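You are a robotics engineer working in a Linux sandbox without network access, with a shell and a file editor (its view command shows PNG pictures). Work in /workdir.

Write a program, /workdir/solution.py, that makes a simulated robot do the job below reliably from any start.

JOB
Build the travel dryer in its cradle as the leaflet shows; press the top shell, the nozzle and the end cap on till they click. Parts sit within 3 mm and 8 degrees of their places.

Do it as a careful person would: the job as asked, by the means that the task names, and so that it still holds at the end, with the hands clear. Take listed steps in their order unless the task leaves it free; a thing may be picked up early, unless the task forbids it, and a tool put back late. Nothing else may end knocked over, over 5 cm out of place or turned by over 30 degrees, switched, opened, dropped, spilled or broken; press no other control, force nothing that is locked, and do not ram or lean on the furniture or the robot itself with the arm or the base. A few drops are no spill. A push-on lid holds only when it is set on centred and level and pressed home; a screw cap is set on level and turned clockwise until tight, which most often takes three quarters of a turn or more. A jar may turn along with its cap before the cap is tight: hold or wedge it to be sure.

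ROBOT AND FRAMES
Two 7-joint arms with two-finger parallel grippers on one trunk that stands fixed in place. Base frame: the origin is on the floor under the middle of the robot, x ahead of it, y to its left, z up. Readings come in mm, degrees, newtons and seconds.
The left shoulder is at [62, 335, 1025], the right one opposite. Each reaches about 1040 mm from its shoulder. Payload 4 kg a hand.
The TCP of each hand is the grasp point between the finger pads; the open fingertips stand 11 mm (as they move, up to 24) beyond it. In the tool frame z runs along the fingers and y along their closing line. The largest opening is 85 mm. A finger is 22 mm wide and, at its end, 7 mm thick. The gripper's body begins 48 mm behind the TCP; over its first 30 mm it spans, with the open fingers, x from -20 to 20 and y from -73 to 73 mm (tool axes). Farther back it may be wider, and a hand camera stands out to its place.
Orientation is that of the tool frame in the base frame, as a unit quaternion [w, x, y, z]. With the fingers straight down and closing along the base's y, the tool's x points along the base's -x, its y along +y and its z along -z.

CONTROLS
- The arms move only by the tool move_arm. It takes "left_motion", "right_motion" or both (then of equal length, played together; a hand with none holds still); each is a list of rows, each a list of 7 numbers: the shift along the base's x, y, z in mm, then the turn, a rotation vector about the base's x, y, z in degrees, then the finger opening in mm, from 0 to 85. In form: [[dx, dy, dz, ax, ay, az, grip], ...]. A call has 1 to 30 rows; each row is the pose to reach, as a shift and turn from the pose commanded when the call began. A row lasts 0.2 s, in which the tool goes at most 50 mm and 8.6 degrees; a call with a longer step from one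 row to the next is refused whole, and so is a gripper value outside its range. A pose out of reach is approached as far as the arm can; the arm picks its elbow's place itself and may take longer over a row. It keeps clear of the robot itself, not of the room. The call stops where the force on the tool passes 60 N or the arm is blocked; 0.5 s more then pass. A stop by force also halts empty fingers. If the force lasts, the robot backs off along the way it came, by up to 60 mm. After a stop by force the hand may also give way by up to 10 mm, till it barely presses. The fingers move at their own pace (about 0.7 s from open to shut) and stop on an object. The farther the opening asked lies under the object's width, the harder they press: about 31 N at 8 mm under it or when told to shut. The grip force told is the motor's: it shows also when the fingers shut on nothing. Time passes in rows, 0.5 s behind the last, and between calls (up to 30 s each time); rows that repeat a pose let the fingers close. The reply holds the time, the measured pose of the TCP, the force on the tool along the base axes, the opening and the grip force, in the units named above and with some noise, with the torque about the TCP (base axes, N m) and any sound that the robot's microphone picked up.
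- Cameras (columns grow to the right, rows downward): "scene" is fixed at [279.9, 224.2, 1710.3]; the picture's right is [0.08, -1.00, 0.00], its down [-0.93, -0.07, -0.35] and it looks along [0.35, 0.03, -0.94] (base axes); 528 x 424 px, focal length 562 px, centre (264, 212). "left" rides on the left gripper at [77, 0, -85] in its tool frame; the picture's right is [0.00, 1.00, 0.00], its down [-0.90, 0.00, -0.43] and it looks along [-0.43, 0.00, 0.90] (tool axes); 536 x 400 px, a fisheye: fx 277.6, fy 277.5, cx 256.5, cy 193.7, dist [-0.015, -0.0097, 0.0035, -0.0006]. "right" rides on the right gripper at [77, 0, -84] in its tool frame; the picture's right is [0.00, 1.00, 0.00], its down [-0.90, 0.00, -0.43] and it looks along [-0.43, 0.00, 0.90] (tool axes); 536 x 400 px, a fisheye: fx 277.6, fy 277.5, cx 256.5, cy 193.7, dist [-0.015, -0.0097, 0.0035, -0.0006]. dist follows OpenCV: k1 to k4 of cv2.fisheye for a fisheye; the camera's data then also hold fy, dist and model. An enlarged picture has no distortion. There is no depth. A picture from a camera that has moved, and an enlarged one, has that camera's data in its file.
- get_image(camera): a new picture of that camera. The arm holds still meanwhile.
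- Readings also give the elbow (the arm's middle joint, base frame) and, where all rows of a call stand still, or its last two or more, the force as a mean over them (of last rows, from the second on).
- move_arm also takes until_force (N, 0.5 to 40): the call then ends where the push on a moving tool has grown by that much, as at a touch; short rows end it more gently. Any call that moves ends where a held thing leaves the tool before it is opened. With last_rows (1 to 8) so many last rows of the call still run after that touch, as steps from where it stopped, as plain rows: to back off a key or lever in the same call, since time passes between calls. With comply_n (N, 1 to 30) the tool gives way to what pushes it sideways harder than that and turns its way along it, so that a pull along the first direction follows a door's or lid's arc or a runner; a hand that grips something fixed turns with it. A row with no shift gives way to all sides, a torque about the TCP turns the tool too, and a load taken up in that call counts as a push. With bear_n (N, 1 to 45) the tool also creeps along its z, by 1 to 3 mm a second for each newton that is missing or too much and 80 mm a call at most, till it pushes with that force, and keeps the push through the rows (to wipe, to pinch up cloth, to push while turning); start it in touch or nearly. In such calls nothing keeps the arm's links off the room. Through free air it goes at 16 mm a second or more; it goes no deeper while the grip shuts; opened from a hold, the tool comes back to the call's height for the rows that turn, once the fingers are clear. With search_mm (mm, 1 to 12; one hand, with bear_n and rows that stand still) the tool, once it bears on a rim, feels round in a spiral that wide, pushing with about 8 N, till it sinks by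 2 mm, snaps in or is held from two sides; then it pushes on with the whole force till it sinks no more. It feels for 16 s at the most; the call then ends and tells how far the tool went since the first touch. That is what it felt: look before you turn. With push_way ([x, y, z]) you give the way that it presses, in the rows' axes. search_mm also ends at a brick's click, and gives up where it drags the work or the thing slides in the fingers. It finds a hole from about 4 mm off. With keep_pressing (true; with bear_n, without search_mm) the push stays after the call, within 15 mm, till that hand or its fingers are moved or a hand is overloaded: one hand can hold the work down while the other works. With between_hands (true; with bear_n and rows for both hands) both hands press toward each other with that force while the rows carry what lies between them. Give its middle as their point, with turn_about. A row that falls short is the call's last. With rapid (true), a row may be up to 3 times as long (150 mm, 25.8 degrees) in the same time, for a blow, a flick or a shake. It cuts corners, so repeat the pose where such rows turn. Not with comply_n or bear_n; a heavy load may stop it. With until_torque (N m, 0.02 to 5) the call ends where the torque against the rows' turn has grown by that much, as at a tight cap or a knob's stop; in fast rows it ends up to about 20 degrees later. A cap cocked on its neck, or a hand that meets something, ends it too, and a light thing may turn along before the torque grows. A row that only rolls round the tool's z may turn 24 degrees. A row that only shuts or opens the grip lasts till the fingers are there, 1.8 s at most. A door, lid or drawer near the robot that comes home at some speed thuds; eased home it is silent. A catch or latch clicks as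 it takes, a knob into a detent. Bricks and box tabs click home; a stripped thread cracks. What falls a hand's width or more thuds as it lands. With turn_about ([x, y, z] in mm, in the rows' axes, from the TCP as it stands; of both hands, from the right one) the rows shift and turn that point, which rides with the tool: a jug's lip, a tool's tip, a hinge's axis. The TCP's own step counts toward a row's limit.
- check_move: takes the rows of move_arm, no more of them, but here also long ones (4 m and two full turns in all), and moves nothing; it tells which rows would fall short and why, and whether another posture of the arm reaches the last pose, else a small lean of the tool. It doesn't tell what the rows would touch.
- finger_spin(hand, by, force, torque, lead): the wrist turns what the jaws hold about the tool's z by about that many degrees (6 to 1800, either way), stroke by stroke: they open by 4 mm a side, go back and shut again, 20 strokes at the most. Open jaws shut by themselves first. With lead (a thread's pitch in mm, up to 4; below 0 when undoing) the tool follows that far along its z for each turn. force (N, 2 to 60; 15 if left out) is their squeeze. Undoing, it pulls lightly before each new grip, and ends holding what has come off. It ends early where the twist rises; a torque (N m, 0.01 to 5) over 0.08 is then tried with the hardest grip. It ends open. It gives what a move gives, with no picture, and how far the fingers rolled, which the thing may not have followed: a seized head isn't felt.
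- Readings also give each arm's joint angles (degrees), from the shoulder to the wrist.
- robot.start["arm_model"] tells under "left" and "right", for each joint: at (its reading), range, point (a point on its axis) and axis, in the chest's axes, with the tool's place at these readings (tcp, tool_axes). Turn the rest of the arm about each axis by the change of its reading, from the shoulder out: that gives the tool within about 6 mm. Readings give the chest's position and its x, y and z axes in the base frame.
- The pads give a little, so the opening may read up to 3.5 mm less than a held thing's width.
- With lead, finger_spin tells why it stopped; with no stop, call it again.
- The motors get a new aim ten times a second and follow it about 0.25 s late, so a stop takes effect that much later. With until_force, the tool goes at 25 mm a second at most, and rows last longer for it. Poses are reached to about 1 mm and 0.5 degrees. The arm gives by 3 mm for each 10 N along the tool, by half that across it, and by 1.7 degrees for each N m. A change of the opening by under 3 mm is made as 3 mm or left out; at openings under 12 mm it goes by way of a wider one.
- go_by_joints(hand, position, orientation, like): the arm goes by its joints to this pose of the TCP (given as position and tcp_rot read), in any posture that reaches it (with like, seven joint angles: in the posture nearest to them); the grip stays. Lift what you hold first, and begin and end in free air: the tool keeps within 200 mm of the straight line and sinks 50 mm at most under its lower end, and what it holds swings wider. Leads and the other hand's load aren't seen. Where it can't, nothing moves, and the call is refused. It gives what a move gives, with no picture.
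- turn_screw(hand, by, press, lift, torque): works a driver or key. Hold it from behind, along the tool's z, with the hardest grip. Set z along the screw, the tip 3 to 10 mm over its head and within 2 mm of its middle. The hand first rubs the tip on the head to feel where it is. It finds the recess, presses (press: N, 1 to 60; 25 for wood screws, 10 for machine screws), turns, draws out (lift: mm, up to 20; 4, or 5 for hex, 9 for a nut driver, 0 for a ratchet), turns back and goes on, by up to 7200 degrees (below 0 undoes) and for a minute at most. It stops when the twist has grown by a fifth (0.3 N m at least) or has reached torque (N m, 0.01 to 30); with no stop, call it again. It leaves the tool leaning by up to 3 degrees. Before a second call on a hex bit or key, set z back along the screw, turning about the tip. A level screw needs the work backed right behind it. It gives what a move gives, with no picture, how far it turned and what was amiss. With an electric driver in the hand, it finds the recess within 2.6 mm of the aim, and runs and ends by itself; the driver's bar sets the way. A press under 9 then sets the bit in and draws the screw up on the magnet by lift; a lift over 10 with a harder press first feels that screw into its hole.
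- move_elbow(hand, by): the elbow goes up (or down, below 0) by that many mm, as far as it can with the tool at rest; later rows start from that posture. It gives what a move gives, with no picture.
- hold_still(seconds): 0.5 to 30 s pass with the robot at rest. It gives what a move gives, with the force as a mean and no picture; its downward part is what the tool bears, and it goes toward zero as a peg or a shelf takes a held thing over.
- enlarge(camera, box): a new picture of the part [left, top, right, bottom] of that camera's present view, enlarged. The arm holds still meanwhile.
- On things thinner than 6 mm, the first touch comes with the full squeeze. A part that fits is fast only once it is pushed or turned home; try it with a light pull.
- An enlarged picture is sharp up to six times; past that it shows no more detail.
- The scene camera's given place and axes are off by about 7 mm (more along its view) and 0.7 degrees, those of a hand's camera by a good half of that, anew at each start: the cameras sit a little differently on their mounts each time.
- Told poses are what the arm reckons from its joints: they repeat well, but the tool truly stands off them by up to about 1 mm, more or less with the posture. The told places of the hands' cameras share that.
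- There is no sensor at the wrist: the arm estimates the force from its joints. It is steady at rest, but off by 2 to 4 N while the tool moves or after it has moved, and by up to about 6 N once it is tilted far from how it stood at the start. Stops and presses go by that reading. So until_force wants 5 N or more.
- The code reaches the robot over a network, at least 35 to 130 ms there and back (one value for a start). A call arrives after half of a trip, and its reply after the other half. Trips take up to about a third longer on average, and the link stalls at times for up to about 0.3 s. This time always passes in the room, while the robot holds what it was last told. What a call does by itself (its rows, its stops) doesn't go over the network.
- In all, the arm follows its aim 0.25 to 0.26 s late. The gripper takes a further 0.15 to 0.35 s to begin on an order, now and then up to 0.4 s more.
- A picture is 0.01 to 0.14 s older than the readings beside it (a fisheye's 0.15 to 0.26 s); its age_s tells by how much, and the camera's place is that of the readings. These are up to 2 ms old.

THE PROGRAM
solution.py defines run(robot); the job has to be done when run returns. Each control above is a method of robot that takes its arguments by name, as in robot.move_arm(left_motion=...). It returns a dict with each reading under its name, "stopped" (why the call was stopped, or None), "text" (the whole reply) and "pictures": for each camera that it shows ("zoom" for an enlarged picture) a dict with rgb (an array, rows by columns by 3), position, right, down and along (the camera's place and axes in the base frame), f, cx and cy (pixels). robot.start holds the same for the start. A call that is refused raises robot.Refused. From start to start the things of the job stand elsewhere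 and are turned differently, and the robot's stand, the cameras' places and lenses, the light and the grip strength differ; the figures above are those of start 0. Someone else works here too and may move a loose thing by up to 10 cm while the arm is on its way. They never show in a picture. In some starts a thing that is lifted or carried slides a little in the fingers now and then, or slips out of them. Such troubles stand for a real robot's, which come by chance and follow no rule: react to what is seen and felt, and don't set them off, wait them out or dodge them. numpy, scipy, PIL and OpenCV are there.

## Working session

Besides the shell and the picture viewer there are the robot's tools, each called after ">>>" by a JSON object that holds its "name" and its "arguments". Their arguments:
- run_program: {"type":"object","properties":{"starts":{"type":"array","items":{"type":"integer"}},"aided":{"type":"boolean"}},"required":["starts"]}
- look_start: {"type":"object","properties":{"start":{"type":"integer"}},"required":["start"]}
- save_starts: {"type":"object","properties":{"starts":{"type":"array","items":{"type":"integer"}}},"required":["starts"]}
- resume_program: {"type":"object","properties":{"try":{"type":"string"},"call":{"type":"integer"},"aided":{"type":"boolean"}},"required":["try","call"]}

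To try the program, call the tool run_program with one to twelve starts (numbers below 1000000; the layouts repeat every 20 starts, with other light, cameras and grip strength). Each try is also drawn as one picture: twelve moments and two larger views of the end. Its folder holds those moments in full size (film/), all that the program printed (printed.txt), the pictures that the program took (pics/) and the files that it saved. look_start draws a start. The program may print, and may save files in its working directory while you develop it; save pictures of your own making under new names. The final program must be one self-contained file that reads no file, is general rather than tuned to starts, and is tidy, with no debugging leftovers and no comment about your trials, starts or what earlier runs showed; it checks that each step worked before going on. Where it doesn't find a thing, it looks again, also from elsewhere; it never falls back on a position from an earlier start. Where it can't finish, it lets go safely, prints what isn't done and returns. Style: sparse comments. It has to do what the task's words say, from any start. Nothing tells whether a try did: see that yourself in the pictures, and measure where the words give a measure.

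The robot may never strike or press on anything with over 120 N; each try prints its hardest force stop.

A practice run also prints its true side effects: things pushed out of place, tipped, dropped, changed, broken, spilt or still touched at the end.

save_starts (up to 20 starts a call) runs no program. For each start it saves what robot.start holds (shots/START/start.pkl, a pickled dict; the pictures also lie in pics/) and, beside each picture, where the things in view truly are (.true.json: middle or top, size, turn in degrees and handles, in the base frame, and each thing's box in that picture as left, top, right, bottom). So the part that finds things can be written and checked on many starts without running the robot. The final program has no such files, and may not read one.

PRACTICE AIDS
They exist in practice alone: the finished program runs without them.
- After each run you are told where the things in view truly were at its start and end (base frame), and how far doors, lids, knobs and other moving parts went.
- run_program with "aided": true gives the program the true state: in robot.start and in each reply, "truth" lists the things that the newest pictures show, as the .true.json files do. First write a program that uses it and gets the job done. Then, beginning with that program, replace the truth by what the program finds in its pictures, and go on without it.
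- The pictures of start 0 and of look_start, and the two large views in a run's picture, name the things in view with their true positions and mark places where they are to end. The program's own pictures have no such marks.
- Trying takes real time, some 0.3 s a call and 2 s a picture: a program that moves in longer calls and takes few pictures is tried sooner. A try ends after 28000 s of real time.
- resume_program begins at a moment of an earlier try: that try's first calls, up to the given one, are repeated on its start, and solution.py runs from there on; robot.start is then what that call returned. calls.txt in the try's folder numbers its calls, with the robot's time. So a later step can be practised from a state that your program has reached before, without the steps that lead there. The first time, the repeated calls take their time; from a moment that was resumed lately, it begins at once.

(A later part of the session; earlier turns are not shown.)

View /workdir/v/q.png

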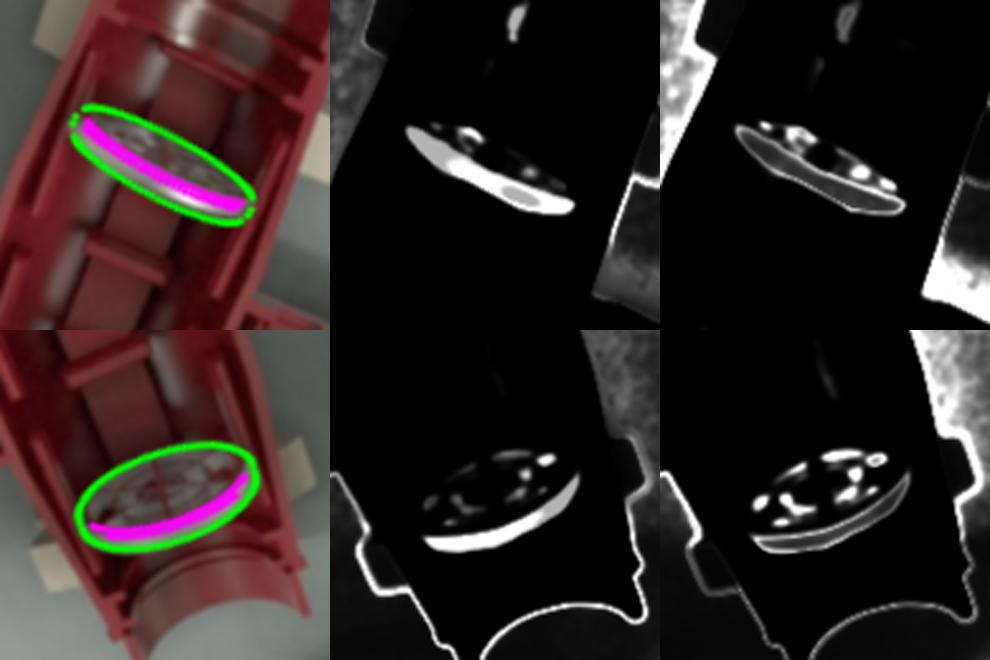

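```bash
cd /workdir && wc -l src/*.py && cat src/a_geometry.py src/b_vision.py
```

```text
  310 src/a_geometry.py
  401 src/b_vision.py
  151 src/c_arm.py
   52 src/collect.py
  206 src/d_plan.py
  565 src/e_job.py
   54 src/z_debug.py
 1739 total
"""Builds the travel dryer in its cradle with the left arm and its hand camera. Lengths in mm, angles in degrees."""
import itertools
import re
from collections import Counter, namedtuple
from contextlib import suppress
from dataclasses import dataclass, field
from functools import cache, cached_property

import cv2
import numpy as np
from scipy.ndimage import gaussian_filter1d, maximum_filter, maximum_filter1d
from scipy.spatial import ConvexHull, cKDTree
from scipy.spatial.transform import Rotation

TABLE = 740.0
X, Y, Z = np.eye(3)


# ---------------------------------------------------------------- poses

def rot(vector):
    return Rotation.from_rotvec(np.array(vector, float), degrees=True).as_matrix()


def rotvec(R):
    return Rotation.from_matrix(R[:3, :3]).as_rotvec(degrees=True)


def pose(position=(0, 0, 0), R=np.eye(3)):
    T = np.eye(4)
    T[:3, :3], T[:3, 3] = R, position
    return T


def inv(T):
    return np.linalg.inv(T)


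def shifted(T, by):
    return pose(by) @ T


def at(T, points):
    return np.asarray(points, float) @ T[:3, :3].T + T[:3, 3]


def norm(v):
    return np.linalg.norm(v, axis=-1)


def unit(v):
    return v / np.maximum(norm(v), 1e-9)[..., None]


def dot(a, b):
    return (a * b).sum(-1)


def swing(a, b):
    """Rotation vector of the shortest turn from direction a to direction b."""
    axis = np.cross(a, b)
    return unit(axis) * np.degrees(np.arctan2(norm(axis), a @ b))


def yaw_of(T):
    return np.degrees(np.arctan2(-T[0, 1], T[1, 1]))


def wrap(angle):
    return (angle + 180) % 360 - 180


# ---------------------------------------------------------------- shapes

class Solid:
    """A convex body of one material, with points sampled along its edges and inside it."""

    def __init__(self, points, stuff='black', blunt=0.0, edged=True, spacing=1.5):
        points = np.array(points, float)
        hull = ConvexHull(points)
        self.points, self.volume, self.stuff, self.blunt = points[hull.vertices], hull.volume, stuff, blunt
        self.planes = np.unique(hull.equations.round(3), axis=0)
        samples = []
        for i, facet in enumerate(hull.simplices if edged else []):
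            for k, j in enumerate(hull.neighbors[i]):
                n1, n2 = hull.equations[[i, j], :3]
                a, b = points[np.delete(facet, k)]
                length = norm(b - a) - 3 * blunt
                if j > i and n1 @ n2 < 0.9999 and length > 0:
                    count = max(1, round(length / spacing))
                    for s in (np.arange(count) + 0.5) / count - 0.5:
                        samples.append([(a + b) / 2 + unit(b - a) * length * s, unit(b - a), n1, n2])
        self.edges = np.array(samples).reshape(-1, 4, 3)
        mix = np.random.default_rng(0).dirichlet(np.full(len(self.points), 2.5 / len(self.points)), 40)
        self.spots = mix @ self.points

    def hides(self, eye, points):
        near = self.planes[:, :3] @ eye + self.planes[:, 3] - 0.03
        far = points @ self.planes[:, :3].T + self.planes[:, 3] - 0.03
        with np.errstate(divide='ignore', invalid='ignore'):
            t = near / (near - far)
        enter = np.where(near > 0, np.where(far < near, t, 2), 0).max(1)
        leave = np.where((near <= 0) & (far > 0), t, 1).min(1)
        return enter < leave

    def distance(self, points):
        return (points @ self.planes[:, :3].T + self.planes[:, 3]).max(1)


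def clearance(points, things, most=12.0):
    """How near the points come to these shapes at their poses."""
    for shape, T in things:
        local = at(inv(T), points)
        for solid in shape:
            near = local[((local > solid.points.min(0) - most) & (local < solid.points.max(0) + most)).all(1)]
            if len(near):
                most = min(most, solid.distance(near).min())
    return most


def corners(xs, ys, zs):
    return np.array(list(itertools.product(xs, ys, zs)), float)


def block(x, y, z, stuff, centre=(0, 0, 0)):
    return Solid(corners((-x / 2, x / 2), (-y / 2, y / 2), (-z / 2, z / 2)) + centre, stuff, blunt=0.9)


def rings(profile, angles):
    """Points of circles about the y axis; profile lists (y, radius)."""
    a = np.radians(angles)
    return np.vstack([np.stack([r * np.cos(a), np.full(len(a), y), r * np.sin(a)], 1) for y, r in profile])


def turned(profile, stuff, **options):
    return Solid(rings(profile, np.arange(0, 360, 7.5)), stuff, **options)


def octagon(y0, y1, stuff):
    return Solid(rings([(y0, 21.65), (y1, 21.65)], np.arange(22.5, 360, 45)), stuff, blunt=1.2)


def disc(radius, stuff):
    return [turned([(-2.5, radius - 1), (-1.5, radius), (1.5, radius), (2.5, radius - 1)], stuff)]


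def half_shell(side):
    """The top (side 1) or bottom (side -1) shell; origin on the barrel's axis, the handle along -x."""
    sections = ([(-73.7, 23.0), (-60.4, 23.0)], [(-60.4, 26.0), (-57.7, 26.0)],
                [(-57.7, 25.2), (-8.8, 29.9), (43.9, 29.9), (59.8, 27.8)],
                [(59.8, 28.5), (62.3, 28.5)], [(62.3, 25.5), (73.7, 25.5)])
    barrel = [Solid(rings(s, side * np.linspace(0, 180, 25)), 'red', spacing=2.5) for s in sections]
    for solid in barrel:
        p, along = solid.edges[:, 0], solid.edges[:, 1]
        solid.edges = solid.edges[(abs(p[:, 2]) > 0.01) | (abs(along[:, 0]) < 0.9)]
    points = []
    for z, inset in ((0, 0), (8.5, 0), (10.6, 0.4), (12.4, 1.6), (13.6, 3.4), (14, 5.5)):
        for y, first in ((26, 90), (2, 180)):
            for a in np.radians(first + np.arange(0, 91, 30)):
                points.append([-129.7 + (6 - inset) * np.cos(a), y + (6 - inset) * np.sin(a), side * z])
        points += [[-22, -4 + inset, side * z], [-22, 32 - inset, side * z]]
    handle = Solid(points, 'red', spacing=2.5)
    x, y, z = handle.edges[:, 0].T
    notched = (abs(z) < 5) & ((abs(y - 14) < 10) | (y < 0) & ((abs(x + 72) < 12) | (abs(x + 43) < 7)))
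    handle.edges = handle.edges[~notched & ((abs(x + 101) > 13) | (side > 0))]
    return barrel + [handle]


def nozzle():
    a = np.radians(np.arange(0, 360, 15))
    slot = np.stack([21 * np.sign(np.cos(a + 1e-3)) + 6 * np.cos(a), np.full(len(a), -40), 6 * np.sin(a)], 1)
    return [turned([(-10, 26), (10, 26)], 'black'),
            Solid(np.vstack([slot, rings([(-10, 26)], np.arange(0, 360, 7.5))]), 'black')]


def rolls(step, end=360):
    return [rot(Y * a) for a in np.arange(0, end, step)]


def flipped(turns):
    return turns + [R @ rot(Z * 180) for R in turns]


@dataclass(eq=False)
class Part:
    """A part in its own frame, which lies along the shell's axes when the part is seated."""
    name: str
    shape: list
    seat: tuple                 # in the shell's frame
    jaws: list                  # ways to hold it: closing line, width, middle; the first is the one for seating
    depth: float                # how far the fingertips then pass that middle
    alike: list                 # turns that leave it the same
    downs: list                 # sides it can lie on, the proper one first
    racked: bool = False        # it is round, and stands in a rack
    raised: float = 0.0         # how far over the table it rests

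    @cached_property
    def points(self):
        return np.vstack([solid.points for solid in self.shape])

    @cached_property
    def cloud(self):
        points = np.vstack([self.points] + [solid.edges[:, 0] for solid in self.shape])
        return points[::len(points) // 400 + 1]

    @cached_property
    def size(self):
        return np.ptp(self.points, axis=0).max()

    @cached_property
    def big(self):
        return bool(self.size > 100)

    @cached_property
    def middle(self):
        solids = [solid for solid in self.shape if solid.stuff == self.shape[0].stuff]
        return np.average([solid.points.mean(0) for solid in solids], 0, [solid.volume for solid in solids])

    @cached_property
    def attitudes(self):
        """Ways in which it may be turned after a fall."""
        if self.big:
            tilts = [O] + [rot(Z * a) @ X * 18 for a in range(0, 360, 60)]
            return [rot(tilt) @ rot(Z * yaw) for tilt in tilts for yaw in range(0, 360, 10)]
        return Rotation.random(max(120, 2000 // len(self.alike)), random_state=1).as_matrix()

    def resting(self, down, yaw, place):
        """Its pose on this side with its middle over a place."""
        R = rot(Z * yaw) @ rot(X * 180 if down[2] > 0.99 else swing(down, -Z))
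        return pose([*(place - R @ self.middle)[:2], TABLE + self.raised - (self.points @ R[2]).min()], R)

    def spin(self, down):
        """How many of the turns about this direction leave it the same."""
        return sum(R @ down @ down > 0.999 for R in self.alike)

    def upright(self, T):
        return max((T[:3, :3] @ R)[2, 2] for R in self.alike) > 0.98

    def nearest(self, T, to):
        """Of the poses that come to the same as T, the one nearest to another."""
        turn = T[:3, :3].T @ to[:3, :3]
        return T @ pose(R=max(self.alike, key=lambda R: np.vdot(R, turn)))

    def same(self, T, U, mm, degrees):
        return norm(T[:3, 3] - U[:3, 3]) < mm and norm(rotvec(inv(self.nearest(T, U)) @ U)) < degrees


O = np.zeros(3)
SAME = [np.eye(3)]
BOTTOM = Part('bottom shell', half_shell(-1), O, [], 0, SAME, [-Z], raised=15.4)
SCREEN = Part('intake screen', disc(23.5, 'blue'), (0, 54.4, 0), [(Y, 5, O), (X, 47, O)], -7,
              flipped(rolls(15)), [-Z, Y], True)
GRILLE = Part('mouth grille', disc(21, 'silver'), (0, -52.5, 0), [(Y, 5, O), (X, 42, O)], -7,
              flipped(rolls(15)), [-Z, Y], True)
HEATER = Part('heater', [turned([(-12, 18), (12, 18)], 'coil', edged=False), octagon(-22, -12, 'cream'),
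                         octagon(12, 22, 'cream')],
              (0, -20.7, 0), [(X, 40, O), (Y, 44, O)], -1, flipped(rolls(45)), [-Z, Y])
MOTOR = Part('fan motor', [octagon(-11, 11, 'black'), turned([(16, 17), (27.5, 17)], 'white', edged=False),
                           turned([(-11.2, 12), (11.2, 12)], 'silver', edged=False)],
             (0, 18, 0), [(X, 40, O), (Y, 38.5, 8.2 * Y)], -1, rolls(45), [-Z, Y, -Y])
SWITCH = Part('switch block', [block(34, 20, 21, 'white'), block(10, 12, 9, 'silver', -16 * Y)],
              (-72, 14, -0.9), [(X, 34, O), (Y, 32, -6 * Y), (Z, 21, O)], -1, rolls(180), [-Z, X, Y])
BUTTON = Part('cold shot button', [block(13, 20, 21, 'blue'), block(10, 12, 9, 'blue', -16 * Y)],
              (-43, 14, -0.9), [(Y, 32, -6 * Y), (X, 13, O), (Z, 21, O)], -1, rolls(180), [-Z, X, Y])
INLET = Part('cord inlet', [block(16, 24, 21, 'black'),
                            Solid([[x, y, z] for x, y in ((-5.6, 0), (4.4, -5.9), (4.4, 5.9)) for z in (10.55, 10.65)], 'white')],
             (-125.3, 14, -0.9), [(Y, 24, O), (X, 16, O), (Z, 21, O)], -2, SAME, [-Z, X, -X, Y, -Y, Z])
CAPACITOR = Part('capacitor', [block(12, 22, 21, 'yellow')], (-101, 14, -0.9), [(Y, 22, O), (X, 12, O), (Z, 21, O)], -2,
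                 flipped(rolls(180)), [-Z, X, Y])
TOP = Part('top shell', half_shell(1), O, [(Y, 36, np.array([x, 14, 0])) for x in (-52, -76, -100)], -3,
           SAME, [-Z], raised=6.0)
NOZZLE = Part('nozzle', nozzle(), (0, -70.5, 0), [(R @ X, 52, -4 * Y) for R in rolls(15, 180)], 6,
              rolls(180), [R @ -Z for R in rolls(22.5, 180)] + [Y], True)
CAP = Part('end cap', [turned([(-11, 28.5), (8.7, 28.5), (11, 26.2)], 'black'),
                       turned([(11, 20), (11.2, 20)], 'holes', edged=False),
                       turned([(-11.2, 20), (-11, 20)], 'hollow', edged=False)],
           (0, 73.5, 0), [(X, 57, 3 * Y)], 6, rolls(15), [-Z, Y, -Y], True)
INNARDS = [SCREEN, GRILLE, HEATER, MOTOR, SWITCH, BUTTON, INLET, CAPACITOR]
PARTS = INNARDS + [TOP, NOZZLE, CAP]

# In the shell's frame: the bottom shell as a hollow trough, the cradle, and the room that other things take up.
TROUGH = [Solid(rings([(-73.7, 23), (-60, 26), (-8.8, 29.9), (60, 29.9), (73.7, 25.5), (-73.7, 21), (73.7, 21)],
                      [a, a + 15, a + 30]), edged=False) for a in range(180, 360, 30)] + BOTTOM.shape[-1:]
CRADLE = [Solid(corners(xs, ys, (-46, top)), edged=False) for xs, ys, top in
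          (((-41, 41), (-49, -35), -14), ((-41, 41), (43, 57), -14), ((-113, -93), (-15, 43), -3))]
SURROUNDINGS = [Solid([[x, y, z] for x, z in ((99, -46), (600, -46), (600, 670)) for y in (-900, 400)], edged=False),
                Solid(corners((-50, 100), (-700, -348), (-46, 125)), edged=False)]


def fingertip(opening):
    """How far the fingertips stand beyond the TCP."""
    return np.sqrt(57.5 ** 2 - (opening / 2 - 5.6) ** 2) - 33


def pad_faces(opening):
    """The grey sides of the finger pads that face the hand camera, in the tool frame."""
    zs = fingertip(opening) - np.array([2.6, 36.6])
    return [Solid(corners((10.9, 11), s * (opening / 2 + np.array([1.42, 6.47])), zs), 'silver') for s in (-1, 1)]


def gripper(opening):
    """Boxes (x, y and z ranges in the tool frame) that hold the fingers, the hand and its camera."""
    tip, half = fingertip(opening), opening / 2
    boxes = [((-20, 20), (-71, 71), (-90, -48)), ((-45, 45), (-45, 45), (-200, -85)), ((45, 100), (-30, 30), (-130, -72))]
    for s in (-1, 1):
        boxes += [((-11, 11), (s * half, s * (half + 7)), (tip - 6.5, tip)),
                  ((-11, 11), (s * half, s * (half + 13.5)), (tip - 41, tip - 6.5)),
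                  ((-14, 14), (s * half, s * (half + 32)), (tip - 52, tip - 41)),
                  ((-17, 17), (s * min(half, 20), s * max(half + 32, 57)), (-48, tip - 52))]
    return boxes


# ---------------------------------------------------------------- vision

# Mean and spread of log brightness, log red/green and log blue/green, all against the mat's colour.
STUFFS = {
    'mat': ((-0.05, 0.0, 0.0), (0.5, 0.025, 0.025)),
    'wood': ((0.1, 0.28, -0.27), (0.4, 0.05, 0.06)),
    'red': ((-0.6, 0.85, 0.03), (0.45, 0.3, 0.08)),
    'blue': ((-0.4, -0.27, 0.3), (0.45, 0.12, 0.09)),
    'yellow': ((-0.15, 0.27, -0.8), (0.4, 0.07, 0.22)),
    'black': ((-1.1, 0.09, -0.04), (0.45, 0.04, 0.03)),
    'white': ((0.3, 0.11, -0.06), (0.4, 0.03, 0.025)),
    'cream': ((0.1, 0.135, -0.115), (0.45, 0.03, 0.03)),
    'silver': ((-0.25, 0.085, -0.035), (0.3, 0.03, 0.025)),
    'coil': ((-0.7, 0.18, -0.18), (0.45, 0.04, 0.045)),
}
TINTS = {'red': (1.0, -0.7, -0.3), 'blue': (-0.9, -0.1, 1.0), 'yellow': (0.4, 0.6, -1.0)}

# Points on edges: place, direction, the way out across the edge, how far to trust it, the material if it is an outline.
Edges = namedtuple('Edges', 'place along across trust stuff')


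@dataclass
class Lens:
    """What is learnt about the hand camera: its place against the told one, and the mat's colour in it."""
    mount: np.ndarray
    mat: np.ndarray = field(default_factory=lambda: np.full(3, 120.0))


class View:
    """An enlarged picture of the hand camera."""

    def __init__(self, picture, tcp, opening, lens):
< truncated lines 354-441 >
...shape:
                if other is not solid:
                    keep &= ~other.hides(eye, p)
            found.append([a[keep] for a in (at(T, p), along @ T[:3, :3].T, across @ T[:3, :3].T, trust,
                                            np.where(outline, solid.stuff, ''))])
        found = Edges(*map(np.concatenate, zip(*found)))
        pixels, outline = self.project(found.place), found.stuff != ''
        apart = cKDTree(pixels[outline]).query(pixels)[0] * norm(found.place - self.camera[:3, 3]) / self.f
        keep = self.inside(pixels, 4) & (outline | (apart > 2.5))
        if others is not None:
            keep &= ~self.hidden(found.place, [(self.hand, self.tcp), *others])
        return Edges(*(a[keep] for a in found))

    def spots(self, shape, T, others=()):
        """For each solid in sight, its material and the points that should show it."""
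        found = []
        for solid in shape:
            points = at(T, solid.spots)
            rest = [other for other in shape if other is not solid]
            points = points[~self.hidden(points, [(rest, T), *others])]
            grazed = solid.stuff in ('holes', 'hollow') and abs(unit(self.camera[:3, 3] - T[:3, 3]) @ T[:3, 1]) < 0.6
            if len(points) > 3 and not grazed:
                found.append((solid.stuff, points))
        return found

    def nearest_edges(self, edges, reach):
        """How far out from each edge point the picture's edge lies, how clear it is (0 to 1), and a pixel's size."""
        p, along, across, _, stuffs = edges
        pixel = np.median(norm(p - self.camera[:3, 3])) / self.f
        step = max(reach / 7, 0.6 * pixel)
        s = np.arange(-20, 21) * step
        lines = p[:, None] + s[:, None] * across[:, None]
        profile = sum(self.sample(self.tone, lines + k * max(0.5, pixel) * along[:, None]) for k in (-1, 0, 1)) / 3
        width = max(1.0, 1.2 * pixel / step)
        fall = -gaussian_filter1d(profile, width, axis=1, order=1, mode='nearest') * width
        slope, gate = norm(fall), np.ones(fall.shape[:2])
        side = max(0.8, 2.5 * pixel, step) * across[:, None]
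        for name in set(stuffs) - {''}:
            rows = stuffs == name
            within, without = (self.sample(self.stuff[name], lines[rows] + k * side[rows]) for k in (-1, 1))
            gate[rows] = 0.2 + np.clip(within - without, 0, 1)
            if name in TINTS:
                gate[rows] *= 0.15 + np.clip(2 * unit(fall[rows]) @ TINTS[name], 0, 1)
        peak = slope * gate * (slope == maximum_filter1d(slope, 3, axis=1))
        best = np.clip((peak * np.exp(-0.5 * (s / max(reach, 1.5 * pixel)) ** 2)).argmax(1), 1, 39)
        a, b, c = (slope[np.arange(len(p)), best + k] for k in (-1, 0, 1))
        offset = s[best] + step * np.clip(0.5 * (a - c) / np.minimum(a - 2 * b + c, -1e-6), -1, 1)
        return offset, b ** 2 / (b ** 2 + 0.12 ** 2), pixel


def fit(shape, T, views, freedom, reach=3.0, others=(), axes=np.eye(3)):
    """Moves a shape onto its edges in the views. freedom: how far it may shift along and turn about the axes.
    Returns the pose and the share of its edges that were met."""
    prior = np.maximum(freedom, 1e-3) ** -2.0
    total, share = np.zeros(6), 0.0
    for scale in np.r_[np.geomspace(reach, min(reach, 0.4), 6), 0.3, 0.3]:
        rows = []
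        for view in views:
            edges = p, _, across, trust, _ = view.edges(shape, T, others)
            if len(p) >= 5:
                offset, clear, pixel = view.nearest_edges(edges, scale)
                weight = clear * trust * min(1, 50 / len(p)) / max(0.2, 0.5 * pixel, 0.3 * scale) ** 2
                met = clear * np.exp(-0.5 * (offset / max(0.5, pixel)) ** 2)
                rows.append(np.column_stack([across @ axes, np.radians(np.cross(p - T[:3, 3], across)) @ axes,
                                             offset, weight, met, trust]))
        if not rows:
            return T, 0.0
        rows = np.vstack(rows)
        A, (offset, weight, met, trust) = rows[:, :6], rows[:, 6:].T
        share, change = np.average(met, weights=trust), np.zeros(6)
        for _ in range(4):
            robust = weight / (1 + ((offset - A @ change) / scale) ** 2)
            change = np.linalg.solve(A.T @ (A * robust[:, None]) + np.diag(prior), A.T @ (offset * robust) - prior * total)
        total += change
        T = pose(T[:3, 3] + axes @ change[:3], rot(axes @ change[3:6]) @ T[:3, :3])
    return T, share


def calibrate(view):
    """Corrects the camera's mount so that the finger pads are seen where they are. Returns the share of edges met."""
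    pads, freedom, axes = pad_faces(view.opening), [8, 8, 8, 0.5, 0.5, 0.5], view.camera[:3, :3]
    starts = [pose(axes @ shift) @ view.tcp for shift in corners((-4, 0, 4), (-4, 4), (-7, 0, 7))]
    seen, _ = max((fit(pads, T, [view], freedom, 3, None, axes) for T in starts), key=lambda found: found[1])
    seen, share = fit(pads, seen, [view], freedom, 1, None, axes)
    view.lens.mount = inv(view.told) @ view.tcp @ inv(seen) @ view.camera
    return share


def likeness(view, shape, T, others=(), shifts=np.zeros((1, 2))):
    """How well the colours in the picture suit the shape, for each shift of it in pixels."""
    means = []
    for stuff, points in view.spots(shape, T, others):
        pixels = view.project(points)
        pixels = pixels[view.inside(pixels)]
        if len(pixels):
            where = (shifts[:, None] + pixels).astype(np.float32)
            means.append(0.1 + 0.9 * cv2.remap(view.stuff[stuff], where, None, cv2.INTER_LINEAR).mean(1))
    return np.exp(np.log(means).mean(0)) if means else np.zeros(len(shifts))


def patches(view, part):
    """Where the picture, at a quarter of its size, has a patch of the part's colour and size."""
    small = cv2.resize(view.stuff[part.shape[0].stuff], None, fx=0.25, fy=0.25, interpolation=cv2.INTER_AREA)
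    return view.blur(small, part.size / 18) - 0.8 * view.blur(small, part.size / 9)


def peaks(values, least):
    found = np.nonzero((values == maximum_filter(values, 5)) & (values > least))
    return np.transpose(found)[np.argsort(-values[found])]


def blobs(view, part, height):
    """Places at this height where the picture has such a patch, the plainest first."""
    return view.on_plane(4 * peaks(patches(view, part), 0.06)[:, ::-1] + 1.5, height)


def lumps(views, part, place, within):
    """Places at any height, round this one, where all the pictures have such a patch."""
    steps, heights = np.arange(-within, within, 4), np.arange(4, 90, 4)
    grid = (corners(steps, steps, heights) + [*place[:2], TABLE]).reshape(len(steps), len(steps), -1, 3)
    pixels = [(view.project(grid.reshape(len(steps), -1, 3)).astype(np.float32) - 1.5) / 4 for view in views]
    values = np.min([cv2.remap(patches(view, part), p, None, cv2.INTER_LINEAR) for view, p in zip(views, pixels)], 0)
    return [grid[tuple(index)] for index in peaks(values.reshape(grid.shape[:3]), 0.04)]


def changes(view, earlier, moved, size):
    """Pixels at which something of this size has appeared since an earlier view from the same place, with how plainly."""
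    pixels = np.stack(np.meshgrid(*map(np.arange, view.rgb.shape[1::-1])), -1)
    places = view.on_plane(pixels, TABLE + 10)
    now, then = view.colours, earlier.sample(earlier.colours, places)
    then += np.median(now - then, (0, 1))
    near = np.ones((5, 5), np.uint8)
    change = np.maximum(0, np.maximum(now - cv2.dilate(then, near), cv2.erode(then, near) - now))
    changed = np.clip(norm(change / np.float32([0.45, 0.05, 0.05])) - 0.7, 0, 1) * earlier.inside(earlier.project(places))
    known = np.zeros(changed.shape, np.uint8)
    for part, T in moved:
        for solid in part.shape:
            cv2.fillConvexPoly(known, cv2.convexHull(view.project(at(T, solid.points)).astype(np.int32)), 1)
    changed[cv2.dilate(known, near, iterations=2) > 0] = 0
    plain = view.blur(changed, size / 5)
    return [(plain[row, column], (column, row)) for row, column in peaks(plain, 0.06)]


def guesses(views, part, poses, offsets):
    """Shifts each pose by the offset that suits the pictures best. Returns them, the best first."""
    found = []
    for T in poses:
        score = np.ones(len(offsets))
        for view in views:
            edges = view.edges(part.shape, T, None)
            if len(edges.place) < 10:
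                break
            place, along = (a[::len(a) // 100 + 1] for a in edges[:2])
            pixels, shifts = view.project(place), view.project(T[:3, 3] + offsets) - view.project(T[:3, 3])
            dx, dy = unit(view.project(place + along) - pixels).T
            where = (shifts[:, None] + pixels).astype(np.float32)
            met = cv2.remap(view.slant(2.4 if part.big else 1), where, None, cv2.INTER_LINEAR)
            met = np.maximum(met[..., 0] * (dy * dy - dx * dx) - met[..., 1] * 2 * dx * dy, 0).mean(1)
            score *= (0.1 + met) * likeness(view, part.shape, T, (), shifts)
        else:
            found.append((score.max(), pose(offsets[score.argmax()]) @ T))
    return [T for _, T in sorted(found, key=lambda guess: -guess[0])]


RACKS = [Solid(corners((0, 2000), (-2000, 2000), (TABLE - 5, TABLE + 8.5)), edged=False)], np.eye(4)


def rate(view, part, T, others, share):
    """How well the picture bears out the part at T (0 to 1), and how much of it the picture shows."""
    seen = len(view.edges(part.shape, T, others).place) / max(len(view.edges(part.shape, T, None).place), 1)
    whole = view.inside(view.project(at(T, part.points))).mean()
    return share * likeness(view, part.shape, T, [(view.hand, view.tcp), *others])[0], seen * whole ** 2


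def settle(view, part, T, others, reach=2.0):
    """Fits a part that rests about at T. Returns its pose, how well that fits, and how much of it shows."""
    freedom, axes = [5, 5, 0, 0, 0, 8], np.eye(3)
    if part.big:
        freedom = [8, 8, 4, 4, 4, 5] if part is TOP else [8, 8, 0, 0, 0, 5]
        T, _ = fit(part.shape, T, [view], freedom, 3 * reach, others)
    elif part.racked and abs(T[2, 1]) < 0.5:
        others, axes = [*others, RACKS], rot(Z * yaw_of(T))
        freedom = [5, 5, 0.2, 1, 10 if part is NOZZLE else 0, 8]
    T, share = fit(part.shape, T, [view], freedom, reach, others, axes)
    if part is TOP:
        # One view tells little of the distance; it lies on the table or on its low rails.
        height, sight = at(T, part.points)[:, 2].min() - TABLE, (T - view.camera)[:3, 3]
        T = shifted(T, sight * (np.clip(height, 0, part.raised) - height) / sight[2])
    return T, *rate(view, part, T, others, share)


Sighting = namedtuple('Sighting', 'sure part pose')


def confirm(views, part, T, others):
    """Tries a pose on all the views that would show it."""
    fits = []
    for view in views:
        if view.inside(view.project(T[:3, 3])):
            U, good, shown = settle(view, part, T, others)
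            near = np.exp(-(max(0, norm(U[:3, 3] - T[:3, 3]) - 3) / 3) ** 2)
            fits.append((good * near, shown * view.grain / max(v.grain for v in views), U))
    if not fits:
        return Sighting(0.0, part, T)
    sure = sum(good * weight for good, weight, _ in fits) / max(sum(weight for _, weight, _ in fits), 0.45)
    return Sighting(sure * usual(part, T), part, max(fits, key=lambda f: f[0] * f[1])[2])


def sightings(views, part, allowed, others, downs, expected=()):
    """Where the part may rest, as expected or on one of these sides; the surest first."""
    found = [confirm(views, part, T, others) for T in expected]
    steps = 3.0 * np.arange(-12, 13) if part.big else 1.2 * np.arange(-8, 9)
    for view, down in itertools.product(views, downs):
        middle = part.resting(down, 0, O)
        places = [p for p in blobs(view, part, at(middle, part.middle)[2]) if allowed(p) and not view.hidden(p[None], others)]
        yaws = np.arange(0, 360 / part.spin(down), 7.5 if part.big else 15)
        poses = [part.resting(down, yaw, place) for place in places[:2 if part.big else 6] for yaw in yaws]
        for T in distinct(part, guesses([view], part, poses, corners(steps, steps, [0])), 4):
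            T, good, _ = settle(view, part, T, others)
            if good > 0.3 and allowed(T[:3, 3]) and not any(part.same(T, s.pose, 3, 8) for s in found):
                found.append(confirm(views, part, T, others))
    return sorted(found, key=lambda s: -s.sure)


def pinpoint(views, part, T, others, reach=2.0):
    """Fits a part that is free to lie in any way."""
    for scale in 1 + reach * (1 + part.big), 1.0:
        T, _ = fit(part.shape, T, views, [4, 4, 4, 8, 8, 8], scale, others)
    good, shown = np.transpose([rate(view, part, T, others, fit(part.shape, T, [view], np.zeros(6), 0.4, others)[1])
                                for view in views])
    return Sighting(good @ shown / max(shown.sum(), 0.35 * len(views)), part, T)


def tumbled(views, part, place, within, others):
    """Where the part may have come to lie, in any way and on or against anything."""
    steps = 4.0 * np.arange(-8, 9) if part.big else 2.0 * np.arange(-4, 5)
    offsets, found = corners(steps, steps, steps[abs(steps) < 13]), []
    seeds = [seed for seed in lumps(views, part, place, within) if part.big or clearance(seed[None], others) > -2]
    for seed in [place, *seeds[:3]]:
        poses = [pose(seed - R @ part.middle, R) for R in part.attitudes]
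        found += [pinpoint(views, part, T, others) for T in distinct(part, guesses(views, part, poses, offsets), 8)]
        if found and max(seen.sure for seen in found) > 0.6:
            break
    return [seen for seen in found if supported(part, seen.pose, others)]


def supported(part, T, others):
    """Whether the part could lie so: neither in the air nor sunk into something."""
    cloud = at(T, part.cloud)
    height, room = cloud[:, 2].min() - TABLE, clearance(cloud, others)
    return height > -3 and (part.big or room > -7) and (height < 12 or room < 4)


def usual(part, T):
    """Less than 1 for a pose in which the part isn't laid out."""
    R = part.nearest(T, np.eye(4))
    return 1.0 if (np.trace(R[:3, :3]) > 2.8 if part.racked else part.upright(T)) else 0.88


def distinct(part, poses, count):
    kept = []
    for T in poses:
        if len(kept) < count and not any(part.same(T, U, 0.2 * part.size, 20) for U in kept):
            kept.append(T)
    return kept


def overlap(a, b):
    """Whether two sightings claim the same room."""
    spots = at(inv(b.pose) @ a.pose, np.vstack([solid.spots for solid in a.part.shape]))
    return np.mean(np.min([solid.distance(spots) for solid in b.part.shape], 0) < 0) > 0.15


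def agreed(found, least=0.35):
    """Gives each part its surest sighting that no surer one contradicts."""
    kept = []
    for s in sorted(found, key=lambda s: -s.sure):
        if s.sure > least and not any(k.part is s.part or overlap(k, s) or overlap(s, k) for k in kept):
            kept.append(s)
    return kept
```

```bash
cd /workdir && cat src/c_arm.py src/d_plan.py
```

```text
# ---------------------------------------------------------------- the arm

SHOULDER = np.array([62.0, 335.0, 1025.0])
DOWN = np.diag([1.0, -1.0, -1.0])


class Mishap(Exception):
    """A step didn't go as planned."""


def outward(T):
    x, y, _ = T[:3, 3] - SHOULDER
    return np.degrees(np.arctan2(y, x))


def stance(T, near=None):
    """A hand pose as its place, the camera's heading and a lean. Paths are straight lines in these numbers."""
    lean = swing(-Z, T[:3, 2])
    x, y, _ = rot(-lean) @ T[:3, 0]
    near = outward(T) if near is None else near
    return np.r_[T[:3, 3], near + wrap(np.degrees(np.arctan2(y, x)) - near), lean]


def hand_pose(numbers):
    return pose(numbers[:3], rot(numbers[4:]) @ rot(Z * numbers[3]) @ DOWN)


def between(a, b, mm, degrees):
    d = b - a
    count = int(np.ceil(max(1, norm(d[:3]) / mm, (abs(d[3]) + norm(d[4:])) / degrees)))
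    return [hand_pose(a + d * k / count) for k in range(1, count + 1)]


def in_reach(T):
    return norm(at(T, -309.5 * Z) - SHOULDER) < 727 and abs(stance(T)[3] - outward(T)) < 167


def backed(T, mm):
    return T @ pose(-mm * Z)


def lifted(T, height):
    return shifted(T, Z * max(0, height - T[2, 3]))


class Arm:
    """The left arm with its gripper and camera."""

    def __init__(self, robot):
        self.robot, self.grip, self.sounds = robot, 85.0, []
        self.read(robot.start)
        self.fisheye = picture = robot.start['pictures']['left']
        camera = pose(picture['position'], np.stack([picture[k] for k in ('right', 'down', 'along')], 1))
        self.eye = inv(self.tcp) @ camera
        self.lens = Lens(pose(self.eye[:3, :3].T @ self.eye[:3, 3]))

    def read(self, reply):
        self.tcp = pose(reply['left_position'], Rotation.from_quat(np.roll(reply['left_tcp_rot'], -1)).as_matrix())
        self.stance = stance(self.tcp, outward(self.tcp) - reply['left_joint angles'][6])
        self.opening = min(85.0, reply['left_grip_width'])
        self.force = np.array(reply['left_wrist_force'])

    def call(self, control, **arguments):
        reply = getattr(self.robot, control)(**arguments)
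        self.sounds += re.findall('snap|pop', reply['text'].partition('heard')[2])
        return reply

    @property
    def clicks(self):
        """How many parts have clicked home and not popped out again."""
        return self.sounds.count('snap') - self.sounds.count('pop')

    def play(self, rows, **options):
        """Plays rows of a shift and a turn. Returns why they were stopped, if they were."""
        reply = self.call('move_arm', left_motion=[[*map(float, row), float(self.grip)] for row in rows], **options)
        self.read(reply)
        trace(self, rows, options, reply) #D
        if 'left the tool' in (reply['stopped'] or ''):
            raise Mishap('it slipped from the fingers')
        return reply['stopped']

    def rows(self, poses):
        return [[*(T - self.tcp)[:3, 3], *rotvec(T @ inv(self.tcp))] for T in poses]

    def go(self, T, step=45, within=3):
        for _ in range(5):
            poses = between(self.stance, stance(T), step, 8)
            stopped = self.play(self.rows(poses[:20] + [poses[:20][-1]]))
            if stopped:
                break
            if len(poses) <= 20 and norm(self.tcp[:3, 3] - T[:3, 3]) < within:
                return
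        raise Mishap(f'the hand fell short ({stopped or "out of reach"})')

    def go_exactly(self, T):
        for _ in range(3):
            self.go(T, 20)
            if norm(self.tcp[:2, 3] - T[:2, 3]) < 0.3:
                break

    def touch(self, T, force=6):
        """Goes toward T till something is in the way. Returns how far it is short of it."""
        self.play(self.rows(between(self.stance, stance(T), 5, 2)), until_force=force)
        return max(0, (self.tcp - T)[2, 3])

    def travel(self, T, height=TABLE + 125, step=45):
        """Goes to T by way of this height of the TCP."""
        for U in lifted(self.tcp, height), lifted(T, height), T:
            if norm(U[:3, 3] - self.tcp[:3, 3]) > 3 or norm(rotvec(U @ inv(self.tcp))) > 2:
                self.go(U, step)

        self.grip = np.clip(opening, 0, 85)
        self.play([np.zeros(6)] * 3)

    def can_follow(self, poses):
        stances = [self.stance] + [stance(T) for T in poses]
        path = [T for a, b in zip(stances, stances[1:]) for T in between(a, b, 150, 60)]
        try:
            text = self.call('check_move', left_motion=[[*map(float, row), 85] for row in self.rows(path)])['text']
        except self.robot.Refused:
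            return all(map(in_reach, poses))
        if 'every row is in reach' not in text: print('   check:', text[:300]) #D
        return 'every row is in reach' in text

    def view(self, place, radius):
        """An enlarged picture of what lies within this radius of a place."""
        sight, f = at(inv(self.tcp @ self.eye), place), self.fisheye['f']
        middle = unit(sight[:2]) * f * np.arctan2(norm(sight[:2]), sight[2]) + [self.fisheye['cx'], self.fisheye['cy']]
        half = np.clip(f * np.arctan(radius / norm(sight)), 45, 180)
        middle = np.clip(middle, half, np.array(self.fisheye['rgb'].shape[1::-1]) - half)
        reply = self.call('enlarge', camera='left', box=[int(v) for v in np.r_[middle - half, middle + half]])
        keep(self, reply) #D
        return View(reply['pictures']['zoom'], self.tcp, self.opening, self.lens)

    def look(self, place, distance, radius, heading=0):
        """Points the fingers at a place from above, leaning as far as the reach needs, and takes a view."""
        out = unit((place - SHOULDER) * [1, 1, 0])
        for lean in range(0, 50, 4):
            T = backed(hand_pose(np.r_[place, heading, lean * np.cross(out, Z)]), distance)
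            if in_reach(shifted(T, 6 * out)):
                break
        self.grip = 85
        self.travel(T, max(TABLE + 125, min(T[2, 3], self.tcp[2, 3])))
        return self.view(place, radius)

    def park_other(self):
        shift = np.array([380, -420, 1080]) - self.robot.start['right_position']
        self.read(self.call('move_arm', right_motion=[[*map(float, shift * k / 16), 0, 0, 0, 85] for k in range(1, 17)]))


# ---------------------------------------------------------------- planning

PLAY = 8            # how much wider than a part the fingers come down round it
STANDOFF = 65       # how far short of a grasp the hand stops for a last look

# The hand's pose in the part's frame, and the width between its pads.
Grasp = namedtuple('Grasp', 'hand width')
# The part's pose at the start and the end; it has no end if it is to be seated.
Plan = namedtuple('Plan', 'grasp start end')


@cache
def hand_points(opening):
    points = []
    for box in gripper(opening):
        spacing = 5 + max(0, -max(box[2])) / 5
        grid = corners(*(np.linspace(a, b, int(abs(b - a) / spacing) + 2) for a, b in box))
        points.append(grid[(grid[:, :, None] == np.array(box)).any((1, 2))])
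    return np.vstack(points)


def grasp(line, way, width, middle, depth, side=0):
    x = np.cross(line, way)
    return Grasp(pose(middle + way * (depth - fingertip(width)) + side * x, np.column_stack([x, line, way])), width)


def open_hand(T, held, back=0):
    return at(backed(T @ held.hand, back), hand_points(min(85, round(held.width) + PLAY)))


def over_table(T, held):
    return open_hand(T, held)[:, 2].min() > TABLE + 0.5


def leeway(T, held, things, most=4):
    """How near the hand comes to these things on its way into this grasp of a part at T."""
    return min(clearance(open_hand(T, held, back), things, most) for back in (0, 20, 45))


def strain(T, held, things):
    """How awkward it is for the hand to come to this grasp of a part at T; infinite if it can't."""
    hand = T @ held.hand
    if hand[2, 2] > -0.45 or not over_table(T, held) or not all(map(in_reach, (hand, backed(hand, STANDOFF), shifted(hand, 60 * Z)))):
        return np.inf
    room, numbers = leeway(T, held, things), stance(hand)
    return np.inf if room < 0.3 else 4 - room + norm(numbers[4:]) / 10 + abs(numbers[3] - outward(hand)) / 200


@cache
def seating_grasps(part):
    return [grasp(sign * line, rot(line * pitch) @ -Z, width, middle, part.depth - abs(pitch) / 6)
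            for line, width, middle in part.jaws if line @ part.jaws[0][0] > 0.999 for sign in (1, -1) for pitch in (0, 6, -6)]


def seating_plans(part, T, seat, things):
    """Grasps in which the part can go from T straight to its seat, each with its cost."""
    found = []
    for held in seating_grasps(part):
        hand = seat @ held.hand
        # An end piece is held with the camera on its far side, from where the shell is seen too.
        if part in (NOZZLE, CAP) and held.hand[1, 0] * part.seat[1] < 0 or not in_reach(shifted(hand, 45 * Z)):
            continue
        for R in part.alike:
            start = T @ pose(R=R)
            if start[2, 2] > 0.75 and (cost := strain(start, held, [*things, (part.shape, T)])) < np.inf:
                off_centre = abs(held.hand[0, 3] - part.jaws[0][2][0]) * part.big
                found.append((cost + norm(stance(hand)[4:]) / 10 + off_centre / 20, Plan(held, start, None)))
    return found


def once(vectors):
    return list({tuple(v.round(2) + 0.0): v for v in vectors}.values())


@cache
def all_grips(part):
    """Every closing line and way in, with the width, the middle and the rank of that way to hold it."""
    grips = {}
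    for rank, (line, width, middle) in enumerate(part.jaws):
        first = unit(np.cross(line, Y if abs(line[1]) < 0.9 else X))
        for R, sign in itertools.product(part.alike, (1, -1)):
            grips.setdefault(tuple((sign * R @ line).round(2) + 0.0), [
                (sign * R @ line, R @ rot(line * angle) @ first, width, R @ middle, min(rank, 2)) for angle in np.arange(0, 360, 7.5)])
    return sum(grips.values(), [])


def in_rack(part, down):
    return part.racked and abs(down[1]) < 0.5


def lying(part, down, home):
    """A pose of the part on this side; a round one on its rim stands in its rack."""
    if not in_rack(part, down):
        return part.resting(down, 0, O)
    return pose(home[:3, 3], rot(Z * yaw_of(home)) @ rot(Y * np.degrees(np.arctan2(down[0], -down[2]))))


def turnings(part, T, home):
    """Grasps in which the part can be put down on some side, those that help the most first."""
    proper = np.array([R @ -Z for R in part.alike])
    downs = [down for down in once(R @ d for R in part.alike for d in part.downs) if not in_rack(part, down)]
    downs += [R @ -Z for R in rolls(15)] * part.racked
    sides = [(down, lying(part, down, home), np.degrees(np.arccos(min(1, (proper @ down).max())))) for down in downs]
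    offsets = np.array([(6, 0), (6, 5), (6, -5), *itertools.product((3, 0.7, -1.5), (0, 7, -7)), (0.7, 10), (0.7, -10)])
    cover = np.minimum(offsets[:, 0], 11 - abs(offsets[:, 1]))
    found = []
    for line, way, width, middle, rank in all_grips(part):
        if T[2, :3] @ way > -0.45:
            continue
        across = np.cross(line, way)
        tips = middle + offsets @ [way, across]

        def tip_heights(U):
            return at(U, tips)[:, 2] - 11 * abs(U[2, :3] @ across) - (width / 2 + 7) * abs(U[2, :3] @ line) - TABLE

        for down, end, amiss in sides:
            if way @ down < 0.45 or abs(line @ down) > 0.51:
                continue
            lean = 2 + T[2, :3] @ way - way @ down + abs(line @ down) + abs(T[2, :3] @ line)
            for k in np.nonzero(np.minimum(tip_heights(T), tip_heights(end)) > 0.8)[0]:
                cost = amiss / 5 + 4 * lean + rank / 2 - min(cover[k], 5) / 2 + abs(offsets[k, 1]) / 20
                found.append((cost, (line, way, width, middle, *offsets[k]), down, amiss))
    for _, grip, down, amiss in sorted(found, key=lambda entry: entry[0]):
        yield grasp(*grip), down, amiss


def moving_plans(part, T, seat, things, spots, home):
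    """Ways to put the part down where and how it is better to get at."""
    def fits(U, held, things):
        return strain(U, held, things) < 8 + 9 * part.racked

    @cache
    def ends(down):
        if in_rack(part, down):
            poses = [lying(part, down, home @ pose(R=rot(Z * yaw))) for yaw in (0, 180) if not (yaw and part is NOZZLE)]
        else:
            poses = [part.resting(np.array(down), yaw, spot) for spot in spots for yaw in range(0, 360, 30)]
        return sorted(poses, key=lambda end: norm(end[:2, 3] - T[:2, 3]) + norm(rotvec(end @ inv(T))) / 2)

    @cache
    def sequels(down, amiss):
        """Grasps that would turn it further from this side, and in which it can be put down again."""
        start, found = lying(part, np.array(down), home), []
        for held, side, left in turnings(part, start, home):
            if (len(found) < 6 and left < amiss - 1 and over_table(start, held) and over_table(lying(part, side, home), held)
                    and leeway(start, held, [(part.shape, start)]) > 0.3
                    and (not in_rack(part, side) or any(fits(end, held, things) for end in ends(tuple(side))))):
                found.append(held)
        return found

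    @cache
    def leads_on(down, k, amiss):
        end = ends(down)[k]
        if clearance(at(end, part.cloud), things) < 2:
            return False
        margin = 0 if in_rack(part, down) else 8
        options = [(end, held) for held in sequels(down, amiss)] if amiss > 1 else [
            (plan.start, plan.grasp) for cost, plan in seating_plans(part, end, seat, things) if cost < 1.5 + 9 * part.racked]
        return any(fits(U, held, things) and leeway(U, held, things, 9) > margin for U, held in options)

    tried = Counter()
    for held, down, amiss in turnings(part, T, home):
        down = tuple(down)
        if tried[down] < 15 and strain(T, held, [*things, (part.shape, T)]) < np.inf:
            tried[down] += not in_rack(part, down)
            for k, end in enumerate(ends(down)):
                if fits(end, held, []) and leads_on(down, k, amiss) and fits(end, held, things):
                    yield Plan(held, T, end)
                    break


def drag_plans(part, T, things):
    """Hand poses with the closed fingertips on the part, each with a shift that draws it to where it has more room."""
    cloud, middle = at(T, part.cloud), at(T, part.middle)

    def gain(shift):
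        return clearance(cloud + shift, things, 30) - max(0, norm((middle + shift - SHOULDER)[:2]) - 660) / 3

    ways, room = [rot(Z * angle) @ X for angle in range(0, 360, 20)], min(0, clearance(cloud, things)) - 1
    leans = [O] + [rot(Z * angle) @ X * lean for lean in (15, 30, 45) for angle in range(0, 360, 45)]
    ways = [way for way in ways if all(clearance(cloud + mm * way, things) > room for mm in (8, 16, 24, 32, 40))]
    for way in sorted(ways, key=lambda way: -gain(40 * way)):
        ahead = ((cloud - middle) @ way).max()
        for lean, share, heading in itertools.product(leans, (0, 0.6), (0, 45, -45, 90, -90, 135, -135)):
            line = middle + share * ahead * way + np.outer(np.arange(-30, 60, 0.5), Z)
            inside = np.min([solid.distance(at(inv(T), line)) for solid in part.shape], 0) < 2
            if not inside.any():
                continue
            hand = backed(hand_pose(np.r_[line[inside][-1] - 2 * Z, heading, lean]), fingertip(0))
            path = [hand, backed(hand, 15), backed(hand, 40), shifted(hand, 20 * way), shifted(hand, 40 * way)]
            if all(in_reach(U) and clearance(at(U, hand_points(0)), things) > 1 for U in path):
                yield hand, 40 * way
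                break


def carrying_height(start, end, points, things):
    """The lowest height of the TCP at which these points of the tool frame pass clear from start to end."""
    lowest = max(start[2, 3] + 15, end[2, 3])
    for height in lowest + np.arange(0, 150, 8):
        a, b = stance(lifted(start, height)), stance(lifted(end, height))
        clouds = (at(T, points) for T in [hand_pose(a), *between(a, b, 15, 8)])
        if all(cloud[:, 2].min() > TABLE + 14 and clearance(cloud, things, 7) >= 7 for cloud in clouds):
            return height
    return lowest + 80
```

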